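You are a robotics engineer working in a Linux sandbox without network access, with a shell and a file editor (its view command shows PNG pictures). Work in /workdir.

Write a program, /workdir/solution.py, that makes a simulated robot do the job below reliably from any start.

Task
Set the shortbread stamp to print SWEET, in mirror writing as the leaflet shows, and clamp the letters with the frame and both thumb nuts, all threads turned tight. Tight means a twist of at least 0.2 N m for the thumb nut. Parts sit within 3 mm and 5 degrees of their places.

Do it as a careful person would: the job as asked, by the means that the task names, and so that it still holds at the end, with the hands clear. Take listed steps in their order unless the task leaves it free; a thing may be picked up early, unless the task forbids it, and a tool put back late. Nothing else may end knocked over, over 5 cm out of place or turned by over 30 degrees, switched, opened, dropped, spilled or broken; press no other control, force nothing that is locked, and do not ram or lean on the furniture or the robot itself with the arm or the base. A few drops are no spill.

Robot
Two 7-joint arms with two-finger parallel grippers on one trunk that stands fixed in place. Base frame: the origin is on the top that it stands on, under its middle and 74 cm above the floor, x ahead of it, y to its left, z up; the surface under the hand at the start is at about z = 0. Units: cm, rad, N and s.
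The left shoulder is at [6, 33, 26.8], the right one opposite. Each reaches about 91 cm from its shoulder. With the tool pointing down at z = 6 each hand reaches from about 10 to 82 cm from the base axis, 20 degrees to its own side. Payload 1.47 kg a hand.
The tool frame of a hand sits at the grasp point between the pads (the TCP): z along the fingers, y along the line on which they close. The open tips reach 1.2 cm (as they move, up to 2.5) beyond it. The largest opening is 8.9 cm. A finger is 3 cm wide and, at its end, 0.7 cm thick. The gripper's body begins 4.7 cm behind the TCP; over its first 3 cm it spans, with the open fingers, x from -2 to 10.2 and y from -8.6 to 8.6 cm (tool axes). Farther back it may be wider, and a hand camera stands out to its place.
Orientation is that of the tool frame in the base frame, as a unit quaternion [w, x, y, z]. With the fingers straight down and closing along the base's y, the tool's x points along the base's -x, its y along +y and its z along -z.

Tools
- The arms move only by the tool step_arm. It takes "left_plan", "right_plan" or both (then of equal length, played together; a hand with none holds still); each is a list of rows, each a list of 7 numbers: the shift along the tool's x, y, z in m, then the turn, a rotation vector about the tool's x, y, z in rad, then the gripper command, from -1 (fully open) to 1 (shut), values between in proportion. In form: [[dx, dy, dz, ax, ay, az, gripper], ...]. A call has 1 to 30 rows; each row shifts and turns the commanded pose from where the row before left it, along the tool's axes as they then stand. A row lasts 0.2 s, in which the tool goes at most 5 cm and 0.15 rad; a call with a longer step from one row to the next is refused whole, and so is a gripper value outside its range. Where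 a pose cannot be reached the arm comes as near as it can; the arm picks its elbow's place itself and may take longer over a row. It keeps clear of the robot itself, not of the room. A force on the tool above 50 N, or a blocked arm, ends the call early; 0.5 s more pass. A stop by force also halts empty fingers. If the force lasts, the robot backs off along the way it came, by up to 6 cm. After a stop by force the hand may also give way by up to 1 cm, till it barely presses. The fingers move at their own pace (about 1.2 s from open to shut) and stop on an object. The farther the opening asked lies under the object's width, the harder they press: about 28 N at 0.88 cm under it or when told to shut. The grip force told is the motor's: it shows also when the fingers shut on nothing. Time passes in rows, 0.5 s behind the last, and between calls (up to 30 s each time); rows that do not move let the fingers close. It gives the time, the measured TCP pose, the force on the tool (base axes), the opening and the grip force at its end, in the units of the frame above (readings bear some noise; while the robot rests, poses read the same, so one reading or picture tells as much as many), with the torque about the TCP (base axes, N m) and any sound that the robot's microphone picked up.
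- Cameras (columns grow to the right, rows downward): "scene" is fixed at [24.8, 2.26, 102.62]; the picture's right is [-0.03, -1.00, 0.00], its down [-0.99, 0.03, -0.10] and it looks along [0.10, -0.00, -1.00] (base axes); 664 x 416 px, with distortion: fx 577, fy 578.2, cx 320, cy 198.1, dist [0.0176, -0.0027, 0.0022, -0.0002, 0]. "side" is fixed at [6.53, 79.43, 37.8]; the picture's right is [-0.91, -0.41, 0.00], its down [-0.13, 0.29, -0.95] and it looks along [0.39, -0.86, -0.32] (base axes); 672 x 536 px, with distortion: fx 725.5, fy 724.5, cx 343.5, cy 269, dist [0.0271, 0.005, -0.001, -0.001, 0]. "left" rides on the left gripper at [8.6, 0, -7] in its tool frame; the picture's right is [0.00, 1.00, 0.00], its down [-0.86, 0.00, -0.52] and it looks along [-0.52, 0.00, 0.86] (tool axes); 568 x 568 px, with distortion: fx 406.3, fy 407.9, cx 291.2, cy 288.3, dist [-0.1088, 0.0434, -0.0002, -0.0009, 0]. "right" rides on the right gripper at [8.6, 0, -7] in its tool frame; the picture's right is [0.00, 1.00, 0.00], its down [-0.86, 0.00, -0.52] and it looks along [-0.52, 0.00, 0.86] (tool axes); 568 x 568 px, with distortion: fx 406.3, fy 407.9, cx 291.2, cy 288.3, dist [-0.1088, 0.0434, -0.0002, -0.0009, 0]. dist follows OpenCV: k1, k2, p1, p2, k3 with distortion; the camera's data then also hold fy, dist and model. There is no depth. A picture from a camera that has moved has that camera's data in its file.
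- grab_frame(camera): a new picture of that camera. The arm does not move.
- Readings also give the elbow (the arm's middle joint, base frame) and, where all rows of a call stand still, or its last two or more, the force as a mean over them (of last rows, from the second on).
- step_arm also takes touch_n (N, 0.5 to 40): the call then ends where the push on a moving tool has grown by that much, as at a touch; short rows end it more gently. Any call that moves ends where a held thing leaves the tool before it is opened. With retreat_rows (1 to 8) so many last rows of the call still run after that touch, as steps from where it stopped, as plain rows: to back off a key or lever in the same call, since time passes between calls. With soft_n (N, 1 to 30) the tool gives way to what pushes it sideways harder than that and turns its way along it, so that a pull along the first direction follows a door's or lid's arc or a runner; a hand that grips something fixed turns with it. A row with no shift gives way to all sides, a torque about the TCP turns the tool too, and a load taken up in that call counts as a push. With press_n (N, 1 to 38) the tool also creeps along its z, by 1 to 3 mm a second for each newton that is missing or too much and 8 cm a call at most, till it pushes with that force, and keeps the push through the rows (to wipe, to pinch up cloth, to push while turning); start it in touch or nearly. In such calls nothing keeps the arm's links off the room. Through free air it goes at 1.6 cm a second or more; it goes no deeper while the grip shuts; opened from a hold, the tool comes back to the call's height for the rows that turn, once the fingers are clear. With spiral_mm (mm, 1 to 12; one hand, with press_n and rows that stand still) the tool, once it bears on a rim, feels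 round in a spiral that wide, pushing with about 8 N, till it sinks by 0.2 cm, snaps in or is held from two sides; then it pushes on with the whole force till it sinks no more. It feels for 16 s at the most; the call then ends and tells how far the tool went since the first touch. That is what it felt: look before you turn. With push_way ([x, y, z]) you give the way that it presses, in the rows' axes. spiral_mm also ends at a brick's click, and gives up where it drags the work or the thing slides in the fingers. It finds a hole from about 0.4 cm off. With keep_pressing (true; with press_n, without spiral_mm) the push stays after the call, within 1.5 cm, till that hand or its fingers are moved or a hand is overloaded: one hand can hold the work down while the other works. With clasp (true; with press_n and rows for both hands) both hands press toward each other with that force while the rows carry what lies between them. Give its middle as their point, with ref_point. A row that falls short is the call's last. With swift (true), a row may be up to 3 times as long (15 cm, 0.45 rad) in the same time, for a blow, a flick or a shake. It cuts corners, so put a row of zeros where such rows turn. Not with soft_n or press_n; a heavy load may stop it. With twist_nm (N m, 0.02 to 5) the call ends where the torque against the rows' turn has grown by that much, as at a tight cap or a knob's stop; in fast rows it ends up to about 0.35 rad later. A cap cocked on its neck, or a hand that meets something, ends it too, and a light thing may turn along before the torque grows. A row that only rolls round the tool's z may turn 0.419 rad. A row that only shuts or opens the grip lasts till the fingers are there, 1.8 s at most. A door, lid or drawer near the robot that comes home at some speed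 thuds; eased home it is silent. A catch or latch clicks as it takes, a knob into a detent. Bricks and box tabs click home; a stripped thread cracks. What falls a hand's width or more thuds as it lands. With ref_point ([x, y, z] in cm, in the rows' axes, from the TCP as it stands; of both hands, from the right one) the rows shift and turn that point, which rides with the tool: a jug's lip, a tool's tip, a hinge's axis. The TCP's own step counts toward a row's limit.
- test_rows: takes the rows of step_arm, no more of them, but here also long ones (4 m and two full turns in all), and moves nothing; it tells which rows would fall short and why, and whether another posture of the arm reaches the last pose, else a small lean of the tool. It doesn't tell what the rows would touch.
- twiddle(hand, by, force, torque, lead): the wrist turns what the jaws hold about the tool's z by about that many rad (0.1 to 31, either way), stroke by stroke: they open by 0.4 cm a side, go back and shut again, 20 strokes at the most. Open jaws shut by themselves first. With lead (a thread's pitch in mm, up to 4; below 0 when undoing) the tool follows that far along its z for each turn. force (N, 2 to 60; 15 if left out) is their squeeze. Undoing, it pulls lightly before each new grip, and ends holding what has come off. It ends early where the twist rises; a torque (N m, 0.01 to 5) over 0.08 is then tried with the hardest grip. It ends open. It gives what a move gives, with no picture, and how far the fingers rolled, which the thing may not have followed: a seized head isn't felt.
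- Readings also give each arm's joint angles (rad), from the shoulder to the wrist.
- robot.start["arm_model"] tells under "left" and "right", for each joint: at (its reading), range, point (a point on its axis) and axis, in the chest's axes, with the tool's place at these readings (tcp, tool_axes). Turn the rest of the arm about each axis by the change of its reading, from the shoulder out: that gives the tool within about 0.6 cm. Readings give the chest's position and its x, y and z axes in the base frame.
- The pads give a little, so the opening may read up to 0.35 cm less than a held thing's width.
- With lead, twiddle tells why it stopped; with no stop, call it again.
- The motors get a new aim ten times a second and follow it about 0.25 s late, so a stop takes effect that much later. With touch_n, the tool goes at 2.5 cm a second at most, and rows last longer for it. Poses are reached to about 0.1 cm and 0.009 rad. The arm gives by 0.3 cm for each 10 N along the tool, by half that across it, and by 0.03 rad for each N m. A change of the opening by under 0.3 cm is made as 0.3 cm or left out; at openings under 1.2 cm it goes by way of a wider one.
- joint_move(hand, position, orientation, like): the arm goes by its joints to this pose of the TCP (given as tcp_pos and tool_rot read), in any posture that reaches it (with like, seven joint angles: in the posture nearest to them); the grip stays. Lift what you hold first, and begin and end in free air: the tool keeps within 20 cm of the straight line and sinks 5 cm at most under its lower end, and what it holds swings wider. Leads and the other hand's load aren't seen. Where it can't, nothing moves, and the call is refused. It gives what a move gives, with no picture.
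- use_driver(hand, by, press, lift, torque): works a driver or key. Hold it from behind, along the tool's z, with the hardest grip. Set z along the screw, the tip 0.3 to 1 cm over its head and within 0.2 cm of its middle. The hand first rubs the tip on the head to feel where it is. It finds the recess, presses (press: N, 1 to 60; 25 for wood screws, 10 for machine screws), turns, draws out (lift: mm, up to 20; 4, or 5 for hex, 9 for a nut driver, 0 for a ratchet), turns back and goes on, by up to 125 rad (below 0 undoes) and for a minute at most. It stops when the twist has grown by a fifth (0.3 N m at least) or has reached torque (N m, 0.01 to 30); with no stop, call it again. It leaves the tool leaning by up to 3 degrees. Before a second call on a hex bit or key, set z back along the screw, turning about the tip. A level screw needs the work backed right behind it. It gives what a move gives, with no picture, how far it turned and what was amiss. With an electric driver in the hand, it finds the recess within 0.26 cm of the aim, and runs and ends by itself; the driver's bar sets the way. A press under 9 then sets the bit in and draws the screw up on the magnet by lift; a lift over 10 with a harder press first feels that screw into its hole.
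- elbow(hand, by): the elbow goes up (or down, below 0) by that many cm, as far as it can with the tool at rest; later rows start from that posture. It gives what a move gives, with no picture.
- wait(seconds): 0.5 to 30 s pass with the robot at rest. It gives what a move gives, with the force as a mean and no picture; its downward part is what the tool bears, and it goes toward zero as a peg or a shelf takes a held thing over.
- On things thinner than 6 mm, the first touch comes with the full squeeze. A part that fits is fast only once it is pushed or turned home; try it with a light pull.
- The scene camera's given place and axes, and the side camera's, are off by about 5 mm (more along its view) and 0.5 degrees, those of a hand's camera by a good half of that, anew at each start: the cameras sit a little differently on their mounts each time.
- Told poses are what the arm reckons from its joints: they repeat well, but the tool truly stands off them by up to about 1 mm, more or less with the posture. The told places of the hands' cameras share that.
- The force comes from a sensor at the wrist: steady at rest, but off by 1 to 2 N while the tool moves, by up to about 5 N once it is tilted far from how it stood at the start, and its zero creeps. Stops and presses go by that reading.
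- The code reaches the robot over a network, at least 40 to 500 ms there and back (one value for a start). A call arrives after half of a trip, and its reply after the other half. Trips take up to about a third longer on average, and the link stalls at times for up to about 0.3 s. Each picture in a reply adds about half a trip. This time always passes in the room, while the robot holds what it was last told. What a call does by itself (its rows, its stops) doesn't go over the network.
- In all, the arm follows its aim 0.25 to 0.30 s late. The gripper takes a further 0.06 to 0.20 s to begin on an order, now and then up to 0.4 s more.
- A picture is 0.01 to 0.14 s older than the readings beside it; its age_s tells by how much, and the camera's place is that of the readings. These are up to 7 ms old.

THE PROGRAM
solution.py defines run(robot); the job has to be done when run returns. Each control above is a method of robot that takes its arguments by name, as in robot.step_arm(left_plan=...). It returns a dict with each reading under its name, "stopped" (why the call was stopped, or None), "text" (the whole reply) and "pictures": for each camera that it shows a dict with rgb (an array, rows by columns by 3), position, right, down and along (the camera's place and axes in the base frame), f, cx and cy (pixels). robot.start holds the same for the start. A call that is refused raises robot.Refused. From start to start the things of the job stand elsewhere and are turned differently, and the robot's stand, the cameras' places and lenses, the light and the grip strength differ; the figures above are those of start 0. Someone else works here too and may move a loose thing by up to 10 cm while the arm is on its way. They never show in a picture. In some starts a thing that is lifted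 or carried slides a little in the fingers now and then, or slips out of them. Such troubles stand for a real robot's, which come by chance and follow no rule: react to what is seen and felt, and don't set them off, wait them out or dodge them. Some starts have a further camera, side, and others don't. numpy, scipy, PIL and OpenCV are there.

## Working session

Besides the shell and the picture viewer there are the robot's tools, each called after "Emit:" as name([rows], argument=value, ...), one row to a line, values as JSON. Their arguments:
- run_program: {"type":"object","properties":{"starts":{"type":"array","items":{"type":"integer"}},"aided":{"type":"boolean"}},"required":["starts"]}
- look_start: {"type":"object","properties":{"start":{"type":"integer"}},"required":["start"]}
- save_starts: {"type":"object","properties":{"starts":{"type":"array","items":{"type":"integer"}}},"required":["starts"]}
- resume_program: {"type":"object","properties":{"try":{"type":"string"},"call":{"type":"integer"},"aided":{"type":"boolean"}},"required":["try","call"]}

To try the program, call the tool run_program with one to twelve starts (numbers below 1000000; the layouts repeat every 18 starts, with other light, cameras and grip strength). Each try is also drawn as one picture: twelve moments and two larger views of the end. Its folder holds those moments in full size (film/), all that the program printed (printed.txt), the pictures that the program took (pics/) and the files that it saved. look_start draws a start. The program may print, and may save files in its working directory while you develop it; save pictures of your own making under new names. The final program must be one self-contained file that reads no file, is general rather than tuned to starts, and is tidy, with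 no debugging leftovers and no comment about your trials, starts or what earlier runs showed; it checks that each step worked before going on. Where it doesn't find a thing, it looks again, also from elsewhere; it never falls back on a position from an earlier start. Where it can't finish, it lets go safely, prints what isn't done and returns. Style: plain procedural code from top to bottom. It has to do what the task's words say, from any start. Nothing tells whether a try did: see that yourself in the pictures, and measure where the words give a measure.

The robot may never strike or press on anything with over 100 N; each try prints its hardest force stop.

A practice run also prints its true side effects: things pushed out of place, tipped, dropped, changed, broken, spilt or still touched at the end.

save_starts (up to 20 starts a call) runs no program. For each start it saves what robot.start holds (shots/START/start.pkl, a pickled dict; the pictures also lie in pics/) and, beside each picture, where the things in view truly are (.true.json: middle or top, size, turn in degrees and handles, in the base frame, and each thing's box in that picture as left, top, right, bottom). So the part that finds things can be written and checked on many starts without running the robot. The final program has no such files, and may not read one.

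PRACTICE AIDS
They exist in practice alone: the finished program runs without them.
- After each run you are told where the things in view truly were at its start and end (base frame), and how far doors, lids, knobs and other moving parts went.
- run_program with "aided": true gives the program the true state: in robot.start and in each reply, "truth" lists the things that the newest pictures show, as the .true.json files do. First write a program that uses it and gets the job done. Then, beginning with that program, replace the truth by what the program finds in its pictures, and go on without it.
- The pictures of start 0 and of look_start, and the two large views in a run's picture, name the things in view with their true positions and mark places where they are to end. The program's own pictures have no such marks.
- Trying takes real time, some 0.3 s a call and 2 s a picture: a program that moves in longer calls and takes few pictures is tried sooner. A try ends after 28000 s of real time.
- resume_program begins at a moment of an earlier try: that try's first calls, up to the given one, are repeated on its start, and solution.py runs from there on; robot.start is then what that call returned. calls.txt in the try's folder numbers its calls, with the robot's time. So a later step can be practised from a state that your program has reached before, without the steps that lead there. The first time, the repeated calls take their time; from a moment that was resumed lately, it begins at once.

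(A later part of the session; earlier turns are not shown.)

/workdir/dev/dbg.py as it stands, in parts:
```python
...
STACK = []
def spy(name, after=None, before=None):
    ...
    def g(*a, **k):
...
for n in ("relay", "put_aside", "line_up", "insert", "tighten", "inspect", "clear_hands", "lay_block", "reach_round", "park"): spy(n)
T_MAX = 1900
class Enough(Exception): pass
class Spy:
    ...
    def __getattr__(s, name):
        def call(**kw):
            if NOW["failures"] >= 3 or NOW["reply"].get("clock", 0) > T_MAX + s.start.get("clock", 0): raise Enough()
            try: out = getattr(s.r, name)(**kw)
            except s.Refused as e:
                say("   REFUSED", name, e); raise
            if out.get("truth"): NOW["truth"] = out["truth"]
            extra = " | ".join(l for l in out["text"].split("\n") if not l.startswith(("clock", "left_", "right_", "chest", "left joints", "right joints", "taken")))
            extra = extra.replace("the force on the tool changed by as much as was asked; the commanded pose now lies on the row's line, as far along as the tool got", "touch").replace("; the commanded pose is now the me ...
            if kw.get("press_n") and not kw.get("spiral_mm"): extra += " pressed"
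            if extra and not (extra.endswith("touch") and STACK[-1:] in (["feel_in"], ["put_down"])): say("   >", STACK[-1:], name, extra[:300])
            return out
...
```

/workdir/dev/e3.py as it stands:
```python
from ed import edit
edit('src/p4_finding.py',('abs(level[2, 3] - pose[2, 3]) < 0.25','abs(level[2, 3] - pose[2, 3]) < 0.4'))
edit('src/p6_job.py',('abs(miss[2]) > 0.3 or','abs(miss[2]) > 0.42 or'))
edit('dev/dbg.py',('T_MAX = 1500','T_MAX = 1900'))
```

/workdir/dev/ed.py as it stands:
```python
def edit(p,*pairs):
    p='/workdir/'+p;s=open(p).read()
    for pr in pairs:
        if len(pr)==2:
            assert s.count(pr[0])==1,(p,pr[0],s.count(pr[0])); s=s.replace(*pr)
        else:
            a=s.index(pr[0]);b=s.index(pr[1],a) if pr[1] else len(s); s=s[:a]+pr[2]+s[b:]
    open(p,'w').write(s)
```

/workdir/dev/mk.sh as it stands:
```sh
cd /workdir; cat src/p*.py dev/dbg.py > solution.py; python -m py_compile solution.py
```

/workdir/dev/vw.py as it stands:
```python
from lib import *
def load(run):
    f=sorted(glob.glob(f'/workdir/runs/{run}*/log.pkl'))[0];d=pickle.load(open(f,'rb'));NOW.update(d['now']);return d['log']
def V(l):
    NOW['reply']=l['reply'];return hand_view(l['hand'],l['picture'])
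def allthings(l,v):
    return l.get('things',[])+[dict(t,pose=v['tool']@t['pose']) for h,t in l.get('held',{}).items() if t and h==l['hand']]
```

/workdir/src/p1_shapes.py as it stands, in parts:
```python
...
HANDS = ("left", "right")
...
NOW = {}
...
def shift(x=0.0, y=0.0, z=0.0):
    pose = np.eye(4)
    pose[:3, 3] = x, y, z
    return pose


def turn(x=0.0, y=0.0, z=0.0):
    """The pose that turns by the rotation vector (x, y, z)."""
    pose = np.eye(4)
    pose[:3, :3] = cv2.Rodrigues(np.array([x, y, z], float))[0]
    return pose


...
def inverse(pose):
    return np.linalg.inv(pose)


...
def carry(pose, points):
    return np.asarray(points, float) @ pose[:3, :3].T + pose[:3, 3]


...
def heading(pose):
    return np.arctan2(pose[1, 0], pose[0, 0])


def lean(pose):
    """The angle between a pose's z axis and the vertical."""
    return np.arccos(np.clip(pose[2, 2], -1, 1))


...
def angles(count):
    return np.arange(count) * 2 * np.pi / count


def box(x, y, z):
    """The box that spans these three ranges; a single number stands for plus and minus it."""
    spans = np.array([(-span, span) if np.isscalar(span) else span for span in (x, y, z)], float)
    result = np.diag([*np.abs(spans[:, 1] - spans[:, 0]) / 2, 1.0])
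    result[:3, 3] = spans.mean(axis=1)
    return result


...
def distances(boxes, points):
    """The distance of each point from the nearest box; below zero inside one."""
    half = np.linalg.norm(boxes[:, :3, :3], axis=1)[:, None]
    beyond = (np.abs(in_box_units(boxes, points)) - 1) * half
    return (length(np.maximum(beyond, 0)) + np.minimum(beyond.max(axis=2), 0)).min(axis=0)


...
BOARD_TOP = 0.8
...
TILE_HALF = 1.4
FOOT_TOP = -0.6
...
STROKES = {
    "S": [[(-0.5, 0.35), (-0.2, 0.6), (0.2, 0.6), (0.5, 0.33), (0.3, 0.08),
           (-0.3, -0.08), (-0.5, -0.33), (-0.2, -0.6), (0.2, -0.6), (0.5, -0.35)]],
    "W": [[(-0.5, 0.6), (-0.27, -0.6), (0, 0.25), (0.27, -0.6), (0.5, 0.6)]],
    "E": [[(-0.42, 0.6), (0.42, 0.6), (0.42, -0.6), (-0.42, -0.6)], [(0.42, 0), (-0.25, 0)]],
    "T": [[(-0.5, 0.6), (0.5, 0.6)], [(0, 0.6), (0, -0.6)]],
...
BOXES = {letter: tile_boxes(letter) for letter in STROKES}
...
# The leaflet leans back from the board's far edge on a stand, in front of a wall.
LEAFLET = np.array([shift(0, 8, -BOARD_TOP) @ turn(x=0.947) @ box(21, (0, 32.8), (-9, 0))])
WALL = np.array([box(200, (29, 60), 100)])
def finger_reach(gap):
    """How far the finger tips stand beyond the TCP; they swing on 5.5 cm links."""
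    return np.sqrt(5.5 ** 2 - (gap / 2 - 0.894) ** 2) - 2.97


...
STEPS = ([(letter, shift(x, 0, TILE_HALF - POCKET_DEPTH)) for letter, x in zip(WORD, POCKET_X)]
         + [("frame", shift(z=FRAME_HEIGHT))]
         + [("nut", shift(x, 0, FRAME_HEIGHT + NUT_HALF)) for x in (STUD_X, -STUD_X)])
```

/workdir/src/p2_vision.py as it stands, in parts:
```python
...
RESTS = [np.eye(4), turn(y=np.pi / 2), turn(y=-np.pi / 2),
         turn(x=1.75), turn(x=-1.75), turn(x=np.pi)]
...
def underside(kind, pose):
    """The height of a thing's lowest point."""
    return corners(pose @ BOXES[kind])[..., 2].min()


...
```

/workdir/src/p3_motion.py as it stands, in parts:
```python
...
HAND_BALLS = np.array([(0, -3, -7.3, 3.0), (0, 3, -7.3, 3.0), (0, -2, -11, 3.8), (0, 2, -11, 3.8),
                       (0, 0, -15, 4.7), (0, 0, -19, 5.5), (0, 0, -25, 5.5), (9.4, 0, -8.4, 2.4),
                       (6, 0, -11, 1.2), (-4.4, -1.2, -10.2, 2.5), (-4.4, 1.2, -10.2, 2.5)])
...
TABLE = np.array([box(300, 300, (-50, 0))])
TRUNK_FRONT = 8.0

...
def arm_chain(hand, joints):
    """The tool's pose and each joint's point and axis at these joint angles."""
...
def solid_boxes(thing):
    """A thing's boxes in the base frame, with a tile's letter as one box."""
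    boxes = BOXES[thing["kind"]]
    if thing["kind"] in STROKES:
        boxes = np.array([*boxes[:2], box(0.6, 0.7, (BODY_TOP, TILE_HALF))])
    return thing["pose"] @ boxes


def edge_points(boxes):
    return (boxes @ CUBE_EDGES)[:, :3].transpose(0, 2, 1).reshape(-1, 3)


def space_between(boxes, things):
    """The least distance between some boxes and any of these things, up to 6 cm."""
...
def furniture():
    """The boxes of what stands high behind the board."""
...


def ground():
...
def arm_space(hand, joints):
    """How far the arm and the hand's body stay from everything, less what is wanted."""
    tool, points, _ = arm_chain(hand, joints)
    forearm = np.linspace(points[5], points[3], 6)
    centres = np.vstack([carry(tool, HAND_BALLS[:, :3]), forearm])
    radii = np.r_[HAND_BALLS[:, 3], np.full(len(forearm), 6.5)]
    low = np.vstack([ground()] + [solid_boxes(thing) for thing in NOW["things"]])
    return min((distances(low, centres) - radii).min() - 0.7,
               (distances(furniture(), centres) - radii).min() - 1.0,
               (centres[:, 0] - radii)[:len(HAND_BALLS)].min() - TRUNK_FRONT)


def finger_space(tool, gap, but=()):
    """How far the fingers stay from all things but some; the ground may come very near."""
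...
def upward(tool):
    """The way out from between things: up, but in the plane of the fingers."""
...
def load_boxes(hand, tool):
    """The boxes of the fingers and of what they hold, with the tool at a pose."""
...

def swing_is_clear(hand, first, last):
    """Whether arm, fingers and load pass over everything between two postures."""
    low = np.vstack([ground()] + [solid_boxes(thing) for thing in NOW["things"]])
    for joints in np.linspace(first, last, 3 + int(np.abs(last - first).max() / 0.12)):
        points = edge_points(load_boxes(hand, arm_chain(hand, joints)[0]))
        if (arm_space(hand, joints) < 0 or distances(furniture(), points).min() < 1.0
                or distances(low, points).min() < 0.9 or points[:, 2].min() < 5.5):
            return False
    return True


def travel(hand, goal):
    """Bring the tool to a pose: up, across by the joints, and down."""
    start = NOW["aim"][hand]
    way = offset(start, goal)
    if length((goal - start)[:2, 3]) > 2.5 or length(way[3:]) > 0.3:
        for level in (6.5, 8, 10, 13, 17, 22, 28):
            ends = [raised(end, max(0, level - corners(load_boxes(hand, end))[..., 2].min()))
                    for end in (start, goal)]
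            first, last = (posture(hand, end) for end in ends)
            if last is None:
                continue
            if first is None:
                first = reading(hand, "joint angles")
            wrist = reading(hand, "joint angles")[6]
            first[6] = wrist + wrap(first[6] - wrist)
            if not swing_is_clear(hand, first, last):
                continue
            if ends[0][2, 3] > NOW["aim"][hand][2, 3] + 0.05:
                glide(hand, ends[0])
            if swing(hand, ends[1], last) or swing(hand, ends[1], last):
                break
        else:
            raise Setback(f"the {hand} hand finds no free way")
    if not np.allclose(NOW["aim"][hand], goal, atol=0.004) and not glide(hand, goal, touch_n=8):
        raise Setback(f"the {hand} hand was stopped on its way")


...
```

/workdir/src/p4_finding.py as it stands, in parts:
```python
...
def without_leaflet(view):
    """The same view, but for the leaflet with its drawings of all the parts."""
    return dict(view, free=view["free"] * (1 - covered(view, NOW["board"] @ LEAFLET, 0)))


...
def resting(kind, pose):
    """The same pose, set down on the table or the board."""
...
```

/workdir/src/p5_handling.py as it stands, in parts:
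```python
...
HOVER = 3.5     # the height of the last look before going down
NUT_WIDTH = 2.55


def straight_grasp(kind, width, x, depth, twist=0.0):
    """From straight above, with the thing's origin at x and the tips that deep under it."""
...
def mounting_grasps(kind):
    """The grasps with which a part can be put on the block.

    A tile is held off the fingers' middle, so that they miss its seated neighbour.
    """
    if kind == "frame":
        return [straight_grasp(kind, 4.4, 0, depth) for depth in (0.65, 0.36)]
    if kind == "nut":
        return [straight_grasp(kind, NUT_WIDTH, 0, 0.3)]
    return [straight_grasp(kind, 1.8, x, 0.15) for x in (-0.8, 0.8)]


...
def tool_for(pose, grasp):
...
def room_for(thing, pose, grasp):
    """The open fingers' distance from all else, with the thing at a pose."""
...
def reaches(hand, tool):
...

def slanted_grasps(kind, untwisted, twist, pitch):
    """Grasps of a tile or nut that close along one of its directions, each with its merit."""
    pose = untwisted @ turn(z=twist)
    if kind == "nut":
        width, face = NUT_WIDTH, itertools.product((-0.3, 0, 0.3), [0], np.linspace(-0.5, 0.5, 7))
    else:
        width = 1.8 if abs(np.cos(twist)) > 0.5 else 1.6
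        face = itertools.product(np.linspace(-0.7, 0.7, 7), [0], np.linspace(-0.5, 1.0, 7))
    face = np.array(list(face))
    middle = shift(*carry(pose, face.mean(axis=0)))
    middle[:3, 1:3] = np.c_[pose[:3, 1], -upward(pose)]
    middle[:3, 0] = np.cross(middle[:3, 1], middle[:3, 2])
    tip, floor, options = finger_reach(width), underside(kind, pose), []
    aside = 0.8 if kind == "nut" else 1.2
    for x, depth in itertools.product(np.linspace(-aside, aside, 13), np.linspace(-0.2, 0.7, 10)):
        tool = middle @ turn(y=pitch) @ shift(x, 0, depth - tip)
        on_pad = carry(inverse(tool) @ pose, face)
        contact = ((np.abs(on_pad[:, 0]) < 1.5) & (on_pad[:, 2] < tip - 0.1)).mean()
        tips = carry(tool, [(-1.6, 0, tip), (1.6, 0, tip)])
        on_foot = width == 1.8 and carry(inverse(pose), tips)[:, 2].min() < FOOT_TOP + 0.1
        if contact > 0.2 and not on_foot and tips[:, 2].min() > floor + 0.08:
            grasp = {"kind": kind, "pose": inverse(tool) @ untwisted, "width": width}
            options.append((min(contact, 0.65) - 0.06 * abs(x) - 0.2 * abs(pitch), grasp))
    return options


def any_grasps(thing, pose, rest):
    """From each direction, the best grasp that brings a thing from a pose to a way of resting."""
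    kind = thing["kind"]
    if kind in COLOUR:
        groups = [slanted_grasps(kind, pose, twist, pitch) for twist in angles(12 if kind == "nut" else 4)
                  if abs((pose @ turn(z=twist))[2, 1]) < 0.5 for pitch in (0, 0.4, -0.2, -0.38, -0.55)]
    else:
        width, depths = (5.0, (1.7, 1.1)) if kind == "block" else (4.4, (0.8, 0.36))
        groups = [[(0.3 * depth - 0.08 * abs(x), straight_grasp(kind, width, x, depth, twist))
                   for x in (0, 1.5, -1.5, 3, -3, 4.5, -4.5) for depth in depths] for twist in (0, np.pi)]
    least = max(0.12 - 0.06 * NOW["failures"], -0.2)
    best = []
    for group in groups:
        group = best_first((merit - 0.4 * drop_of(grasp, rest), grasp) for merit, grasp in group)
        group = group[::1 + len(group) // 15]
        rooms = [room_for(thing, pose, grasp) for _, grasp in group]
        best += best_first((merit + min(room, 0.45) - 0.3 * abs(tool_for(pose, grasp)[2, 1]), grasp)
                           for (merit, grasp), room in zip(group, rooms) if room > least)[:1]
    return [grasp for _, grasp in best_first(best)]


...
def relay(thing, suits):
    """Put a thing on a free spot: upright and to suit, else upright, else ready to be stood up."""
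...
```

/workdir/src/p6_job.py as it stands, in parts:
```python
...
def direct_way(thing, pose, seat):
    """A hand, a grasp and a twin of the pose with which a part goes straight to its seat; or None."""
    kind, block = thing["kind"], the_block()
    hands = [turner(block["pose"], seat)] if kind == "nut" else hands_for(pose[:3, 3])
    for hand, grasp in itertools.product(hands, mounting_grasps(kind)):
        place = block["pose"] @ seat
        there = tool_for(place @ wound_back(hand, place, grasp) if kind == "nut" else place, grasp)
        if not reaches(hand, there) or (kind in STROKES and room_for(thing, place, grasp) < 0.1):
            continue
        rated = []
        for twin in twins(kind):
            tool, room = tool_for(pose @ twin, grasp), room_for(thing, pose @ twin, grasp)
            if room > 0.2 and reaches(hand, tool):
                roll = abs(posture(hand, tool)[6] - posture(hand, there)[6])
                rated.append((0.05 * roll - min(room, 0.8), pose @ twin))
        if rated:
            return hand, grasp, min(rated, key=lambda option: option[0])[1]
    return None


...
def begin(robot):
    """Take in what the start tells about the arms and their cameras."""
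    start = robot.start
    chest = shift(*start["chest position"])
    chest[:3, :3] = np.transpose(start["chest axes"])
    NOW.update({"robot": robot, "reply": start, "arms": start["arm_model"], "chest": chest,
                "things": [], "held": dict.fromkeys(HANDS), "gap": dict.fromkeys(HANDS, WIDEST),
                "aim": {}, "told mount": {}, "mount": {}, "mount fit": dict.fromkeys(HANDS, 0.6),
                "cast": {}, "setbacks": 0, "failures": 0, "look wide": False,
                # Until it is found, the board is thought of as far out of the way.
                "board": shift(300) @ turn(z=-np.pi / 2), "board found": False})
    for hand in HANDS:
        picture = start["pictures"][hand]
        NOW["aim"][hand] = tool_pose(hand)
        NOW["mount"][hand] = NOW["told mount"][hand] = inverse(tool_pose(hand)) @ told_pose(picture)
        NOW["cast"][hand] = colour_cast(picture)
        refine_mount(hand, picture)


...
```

```bash
cd /workdir/dev && cat > e1.py <<'E'
from ed import edit
edit('src/p1_shapes.py',
('LEAFLET = np.array(', 'WALL =', '''SHEET = shift(0, 7.8, -BOARD_TOP) @ turn(x=np.pi / 3)
LEAFLET = np.array([SHEET @ box(21, (0, 30.7), (-9, 0))])
DRAWINGS = np.array([SHEET @ box(21, (3.2, 30.7), 0.1)])
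'''))
edit('src/p4_finding.py',
('''but for the leaflet with its drawings of all the parts."""''', '''but for the leaflet's drawings of all the parts."""'''),
('NOW["board"] @ LEAFLET, 0)', 'NOW["board"] @ DRAWINGS, 0)'))
edit('src/p3_motion.py',
('TRUNK_FRONT = 8.0', 'TRUNK = np.array([box((-40, 8), 45, (-50, 100))])'),
('(centres[:, 0] - radii)[:len(HAND_BALLS)].min() - TRUNK_FRONT)', '(distances(TRUNK, centres) - radii)[:len(HAND_BALLS)].min())'),
('def swing_is_clear(', 'def travel(', '''def swing_is_clear(hand, first, last):
    """Whether arm, fingers and load pass over everything between two postures."""
    low = np.vstack([ground()] + [solid_boxes(thing) for thing in NOW["things"]])
    spaces = []
    for joints in np.linspace(first, last, 3 + int(np.abs(last - first).max() / 0.12)):
        points = edge_points(load_boxes(hand, arm_chain(hand, joints)[0]))
        if distances(low, points).min() < 0.9 or points[:, 2].min() < 5.5:
            return False
        spaces.append(min(arm_space(hand, joints), distances(furniture(), points).min() - 1.0))
    return spaces[-1] > 0 and min(spaces) > min(spaces[0], spaces[-1], 1.5) - 0.3


'''))
edit('src/p5_handling.py',
('''        return [straight_grasp(kind, 4.4, 0, depth) for depth in (0.65, 0.36)]''',
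 '''        return [straight_grasp(kind, 4.4, x, depth) for x in (0, 1.5, -1.5) for depth in (0.65, 0.36)]'''),
('def slanted_grasps(', 'def any_grasps(', '''def pinches(kind):
    """The ways to pinch a tile or a nut.

    Each is a turn that sets y from finger to finger, the width, and the face's span along z.
    """
    if kind == "nut":
        return [(turn(z=angle), NUT_WIDTH, (-0.5, 0.5)) for angle in angles(12)]
    ways = [(np.eye(4), BODY_WIDTH, (-0.5, 1.0)), (turn(z=np.pi / 2), 1.6, (-0.5, 1.0)),
            (np.eye(4), 2.4, (-1.3, -0.7)), (turn(x=np.pi / 2), 2.7, (-0.6, 0.6))]
    return [(across @ turn(z=angle), width, span) for across, width, span in ways for angle in angles(2)]


def slanted_grasps(kind, lying, pinch, pitch):
    """The grasps of a tile or nut with one pinch and one pitch of the hand, each with its merit."""
    across, width, span = pinch
    pose = lying @ across
    half, aside = (0.3, 0.8) if kind == "nut" else (0.7, 1.2)
    face = np.array(list(itertools.product(np.linspace(-half, half, 7), [0], np.linspace(*span, 7))))
    foot = np.array(list(itertools.product(np.linspace(-0.8, 0.8, 9), [0], (FOOT_TOP, -TILE_HALF))))
    middle = shift(*carry(pose, face.mean(axis=0)))
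    middle[:3, 1:3] = np.c_[pose[:3, 1], -upward(pose)]
    middle[:3, 0] = np.cross(middle[:3, 1], middle[:3, 2])
    tip, floor, options = finger_reach(width), underside(kind, lying), []
    awkward = 0.2 * abs(pitch) + 0.5 * (kind != "nut" and width > BODY_WIDTH)
    for x, depth in itertools.product(np.linspace(-aside, aside, 13), np.linspace(-0.2, 0.7, 10)):
        tool = middle @ turn(y=pitch) @ shift(x, 0, depth - tip)
        on_pad, by_pad = (carry(inverse(tool) @ pose, points) for points in (face, foot))
        contact = ((np.abs(on_pad[:, 0]) < 1.5) & (on_pad[:, 2] < tip - 0.1)).mean()
        on_foot = ((np.abs(by_pad[:, 0]) < 1.7) & (by_pad[:, 2] < tip + 0.1)).any()
        lowest = carry(tool, [(-1.6, 0, tip), (1.6, 0, tip)])[:, 2].min()
        if contact > 0.2 and not (on_foot and width == BODY_WIDTH) and lowest > floor + 0.08:
            grasp = {"kind": kind, "pose": inverse(tool) @ lying, "width": width}
            options.append((min(contact, 0.65) - 0.06 * abs(x) - awkward, grasp))
    return options


'''),
('''        groups = [slanted_grasps(kind, pose, twist, pitch) for twist in angles(12 if kind == "nut" else 4)
                  if abs((pose @ turn(z=twist))[2, 1]) < 0.5 for pitch in (0, 0.4, -0.2, -0.38, -0.55)]''',
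'''        groups = [slanted_grasps(kind, pose, pinch, pitch) for pinch in pinches(kind)
                  if abs((pose @ pinch[0])[2, 1]) < 0.5 and abs((rest @ pinch[0])[2, 1]) < 0.3
                  for pitch in (0, 0.4, -0.2, -0.38, -0.55)]'''),
('NUT_WIDTH = 2.55\n', 'NUT_WIDTH = 2.55\nBODY_WIDTH = 1.8\n'),
('straight_grasp(kind, 1.8, x, 0.15)', 'straight_grasp(kind, BODY_WIDTH, x, 0.15)'))
edit('src/p6_job.py',
('''        if not reaches(hand, there) or (kind in STROKES and room_for(thing, place, grasp) < 0.1):
            continue
''','''        room = min(room_for(thing, place, grasp), finger_space(there, grasp["width"], [thing]))
        if not reaches(hand, there) or (kind in STROKES and room < 0.1):
            continue
'''))
E
python e1.py; cat > mc.py <<'E'
from vw import *
import lib
# random drops near obstacles: can the planner bring the part to a direct way?
run,idx,kind,n=sys.argv[1],int(sys.argv[2]),sys.argv[3],int(sys.argv[4])
L=load(run);l=L[idx];NOW['reply']=l['reply'];NOW['failures']=0;NOW['held']=dict.fromkeys(HANDS)
base=[t for t in l['things'] if t['kind']!=kind or 'seat' in t]
seat=[s for k,s in STEPS if k==kind and not any(np.array_equal(t.get('seat'),s) for t in base)][0]
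def P(p): return np.r_[p[:3, 3], np.degrees([heading(p), lean(p)])].round(1)
def take(h,t,g): T=tool_for(t['pose'],g);print(f" [{h[0]} {g['width']} p{np.arctan2(T[2,0],-T[2,2]):.2f}",end='')
def put_down(h,p): E['pose']=p;print(f" lean {np.degrees(lean(p)):.0f}]",end='')
lib.take=take;lib.put_down=put_down
rng=np.random.default_rng(int(sys.argv[5]) if len(sys.argv)>5 else 0);bad=0
for i in range(n):
    while True:
        r=rng.choice([0,1,2,1,2,3,4,5]) if kind!='nut' else rng.choice([0,0,0,1]);x,y,yaw=rng.uniform(-26,26),rng.uniform(-11,8),rng.uniform(0,6.28)
        p=resting(kind,NOW['board']@shift(x,y)@turn(z=yaw)@RESTS[r]);E=dict(kind=kind,pose=p);b=solid_boxes(E);pts=edge_points(b)
        d=[space_between(b,base),distances(furniture(),pts).min(),distances(NOW['board']@BOXES['board'][1:],pts).min(),distances(NOW['board']@BOXES['board'][:1],pts).min() if y<-8 else 9]
        if 0<min(d)<0.5: break
    NOW['things']=base+[E];t0=time.time()
    print(i,'rest',r,np.round([x,y,np.degrees(yaw)]),['by '+min(base,key=lambda t:space_between(b,[t]))['kind'],'leaflet','support','edge'][int(np.argmin(d))],end='')
    for k in range(4):
        if lean(E['pose'])<.03 and direct_way(E,E['pose'],seat): print(' ok',round(time.time()-t0));break
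        try: relay(E,lambda p:direct_way(E,p,seat) is not None)
        except Setback as e: print(' FAIL',round(time.time()-t0));bad+=1;break
    else: print(' LOOP');bad+=1
print('bad',bad,'of',n)
E
(timeout 560 python mc.py 015_start7 22 T 40 > mc1.txt & timeout 560 python mc.py 015_start7 48 nut 30 > mc2.txt; wait); cat mc1.txt mc2.txt
```

```text
0 rest 3 [-26.   5.  12.] by L [l 2.7 p-0.20 lean 90] [l 1.8 p-0.20 lean 0] ok 5
1 rest 1 [-3.  7. 15.] leaflet [l 2.7 p-0.00 lean 90] [l 1.8 p-0.20 lean 0] ok 6
2 rest 3 [ 22. -10. 303.] edge [r 1.6 p-0.38 lean 0] ok 1
3 rest 2 [-5.  6. 15.] leaflet [l 2.7 p-0.00 lean 90] [l 1.8 p-0.20 lean 0] ok 6
4 rest 2 [ 19. -10. 137.] edge [l 1.8 p-0.20 lean 0] ok 1
5 rest 1 [ -5.   6. 202.] leaflet [l 2.7 p-0.00 lean 90] [l 1.8 p-0.20 lean 0] ok 6
6 rest 2 [ -6. -10. 261.] edge [l 2.4 p-0.38 lean 0] ok 1
7 rest 1 [-19. -10.  25.] edge [l 1.8 p-0.00 lean 90] [l 1.8 p-0.20 lean 0] ok 6
8 rest 5 [ 20.  -9. 255.] edge [r 2.4 p-0.20 lean 90] [r 1.8 p-0.20 lean 0] ok 5
9 rest 4 [-25.   3. 258.] by L [l 2.7 p0.00 lean 100] [l 1.6 p-0.38 lean 0] ok 7
10 rest 5 [-15.   7.  34.] leaflet [l 2.4 p-0.55 lean 90] [l 1.8 p-0.20 lean 0] ok 4
11 rest 1 [-15. -10. 198.] edge [l 1.8 p-0.00 lean 90] [l 1.8 p-0.20 lean 0] ok 4
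12 rest 4 [-4. -1. 70.] by block FAIL 5
13 rest 3 [-20. -10. 192.] edge [r 1.6 p-0.38 lean 100] [l 1.6 p-0.38 lean 0] ok 5
14 rest 1 [-11.   7. 150.] leaflet FAIL 5
15 rest 1 [ 20. -10.   3.] edge [r 1.8 p-0.00 lean 90] [r 1.8 p-0.20 lean 0] ok 5
16 rest 4 [-24. -10.  10.] edge [l 1.6 p-0.38 lean 0] ok 1
17 rest 2 [-22.   2. 258.] by L [l 2.4 p0.00 lean 90] [r 1.8 p-0.20 lean 0] ok 7
18 rest 2 [-19.   6. 145.] leaflet [l 1.8 p-0.20 lean 0] ok 1
19 rest 3 [ -7. -10. 347.] edge [r 1.6 p-0.38 lean 0] ok 1
20 rest 1 [ 19. -10. 138.] edge [r 1.8 p-0.00 lean 90] [r 1.8 p-0.20 lean 0] ok 6
21 rest 1 [ 13.   0. 194.] by frame FAIL 6
22 rest 2 [  1.   6. 253.] by nut FAIL 7
23 rest 3 [ 6. -1. 26.] by block [l 1.6 p0.00 lean 100] [l 1.6 p-0.38 lean 0] ok 10
24 rest 2 [ 25. -10.   9.] edge [r 1.8 p-0.00 lean 90] [r 1.8 p-0.20 lean 0] ok 7
25 rest 3 [ 10.   5. 196.] by frame FAIL 7
26 rest 1 [ -7.  -7. 251.] by block [r 1.8 p-0.20 lean 0] ok 1
27 rest 3 [-26.   4.   3.] by L [l 2.7 p-0.20 lean 90] [l 1.8 p-0.20 lean 0] ok 4
28 rest 2 [ 13.  -1. 242.] by block [l 2.4 p-0.20 lean 0] ok 1
29 rest 3 [-6. -1. 84.] by block [l 1.6 p-0.00 lean 100] [r 1.6 p-0.38 lean 0] ok 7
30 rest 2 [19. -2. 13.] by nut [r 1.8 p-0.20 lean 0] ok 1
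31 rest 1 [ 24. -10. 273.] edge [l 1.8 p-0.20 lean 0] ok 1
32 rest 2 [  8.   6. 292.] leaflet [l 2.4 p-0.00 lean 90] [l 1.8 p-0.20 lean 0] ok 7
33 rest 5 [-16.   7. 107.] leaflet [r 2.4 p-0.38 lean 90] [l 1.8 p-0.20 lean 0] ok 4
34 rest 1 [ 11.  -1. 168.] by block [l 2.7 p-0.00 lean 90] [l 1.8 p-0.20 lean 0] ok 5
35 rest 3 [-22.   2.  78.] by L [l 1.6 p-0.38 lean 0] ok 1
36 rest 4 [ -6.   7. 245.] leaflet [l 2.7 p-0.20 lean 90] [l 1.8 p-0.20 lean 0] ok 4
37 rest 1 [-15.   6.  42.] leaflet [l 2.4 p-0.20 lean 90] [l 1.8 p-0.20 lean 0] ok 6
38 rest 4 [  5.   6. 128.] by nut [r 1.6 p-0.55 lean 0] ok 1
39 rest 0 [ 26.  -0. 319.] support [r 1.6 p-0.20 lean 0] ok 3
bad 5 of 40
0 rest 0 [-26.   5.  12.] by L [l 2.55 p0.00 lean 0] ok 8
1 rest 0 [ 15.  -6. 315.] by block [r 2.55 p0.00 lean 0] ok 9
2 rest 0 [-3.  7. 15.] leaflet [l 2.55 p-0.20 lean 0] ok 6
3 rest 1 [ -7. -10. 235.] edge [r 2.55 p-0.20 lean 0] ok 2
4 rest 0 [11.  7. 46.] leaflet FAIL 15
5 rest 0 [-19. -10.  25.] edge [l 2.55 p0.00 lean 0] ok 4
6 rest 0 [ 15.  -2. 152.] by block ok 0
7 rest 0 [  4.  -9. 141.] edge [r 2.55 p-0.20 lean 0] ok 5
8 rest 0 [-22.   2. 118.] by L [l 2.55 p0.00 lean 0] ok 7
9 rest 1 [-25.   3. 258.] by L [l 2.55 p0.00 lean 90] [l 2.55 p-0.20 lean 0] ok 9
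10 rest 1 [ 4. -2. 92.] by block FAIL 4
11 rest 0 [ 12.  -9. 127.] edge [l 2.55 p-0.00 lean 0] ok 5
12 rest 0 [ 13.  -9. 153.] edge [l 2.55 p-0.20 lean 0] ok 5
13 rest 1 [-15.   7.  34.] leaflet FAIL 4
14 rest 0 [ 25.   5. 280.] support [r 2.55 p-0.20 lean 0] ok 4
15 rest 0 [-15. -10. 198.] edge [r 2.55 p-0.38 lean 0] ok 5
16 rest 0 [-20. -10. 192.] edge [r 2.55 p0.40 lean 0] ok 5
17 rest 0 [-11.   7. 150.] leaflet [l 2.55 p0.00 lean 0] ok 6
18 rest 0 [ -9.   7. 170.] leaflet [r 2.55 p-0.20 lean 0] ok 7
19 rest 0 [ 20. -10.   3.] edge [r 2.55 p-0.00 lean 0] ok 5
20 rest 0 [15. -2. 47.] by block ok 0
21 rest 0 [ 15.  -6. 204.] by block [l 2.55 p0.00 lean 0] ok 6
22 rest 0 [ -6.   7. 127.] leaflet [l 2.55 p-0.20 lean 0] ok 6
23 rest 1 [  0.  -9. 162.] edge FAIL 3
24 rest 0 [ 14.   4. 198.] support [l 2.55 p-0.00 lean 0] ok 4
25 rest 1 [  4.  -1. 225.] by block FAIL 5
26 rest 1 [ -5.  -2. 242.] by block FAIL 4
27 rest 0 [ 13.  -1. 295.] by block ok 0
28 rest 0 [ 19. -10. 138.] edge [l 2.55 p-0.38 lean 0] ok 4
29 rest 0 [-16.  -9.  62.] edge [l 2.55 p-0.00 lean 0] ok 4
bad 6 of 30
```

```bash
cd /workdir/dev && cat > e1.py <<'E'
from ed import edit
edit('dev/dbg.py',
('T_MAX = 1900', '''TW = []
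spy("bears_twist", lambda r, b, h, f: (r, f, *TW), lambda h, f: TW.clear())
T_MAX = 2500'''),
('NOW["failures"] >= 3', 'NOW["failures"] >= 5'),
('            if out.get("truth")', '''            if STACK[-1:] == ["bears_twist"]: TW.append(out[list(kw)[0][:-4] + "ft_torque"][2])
            if out.get("truth")'''),
('["put_down"])):', '["put_down"])) and not (STACK[-1:] == ["roll"] and "torque grew" in extra):'))
E
python e1.py; sh mk.sh
```

```text
(no output)
```

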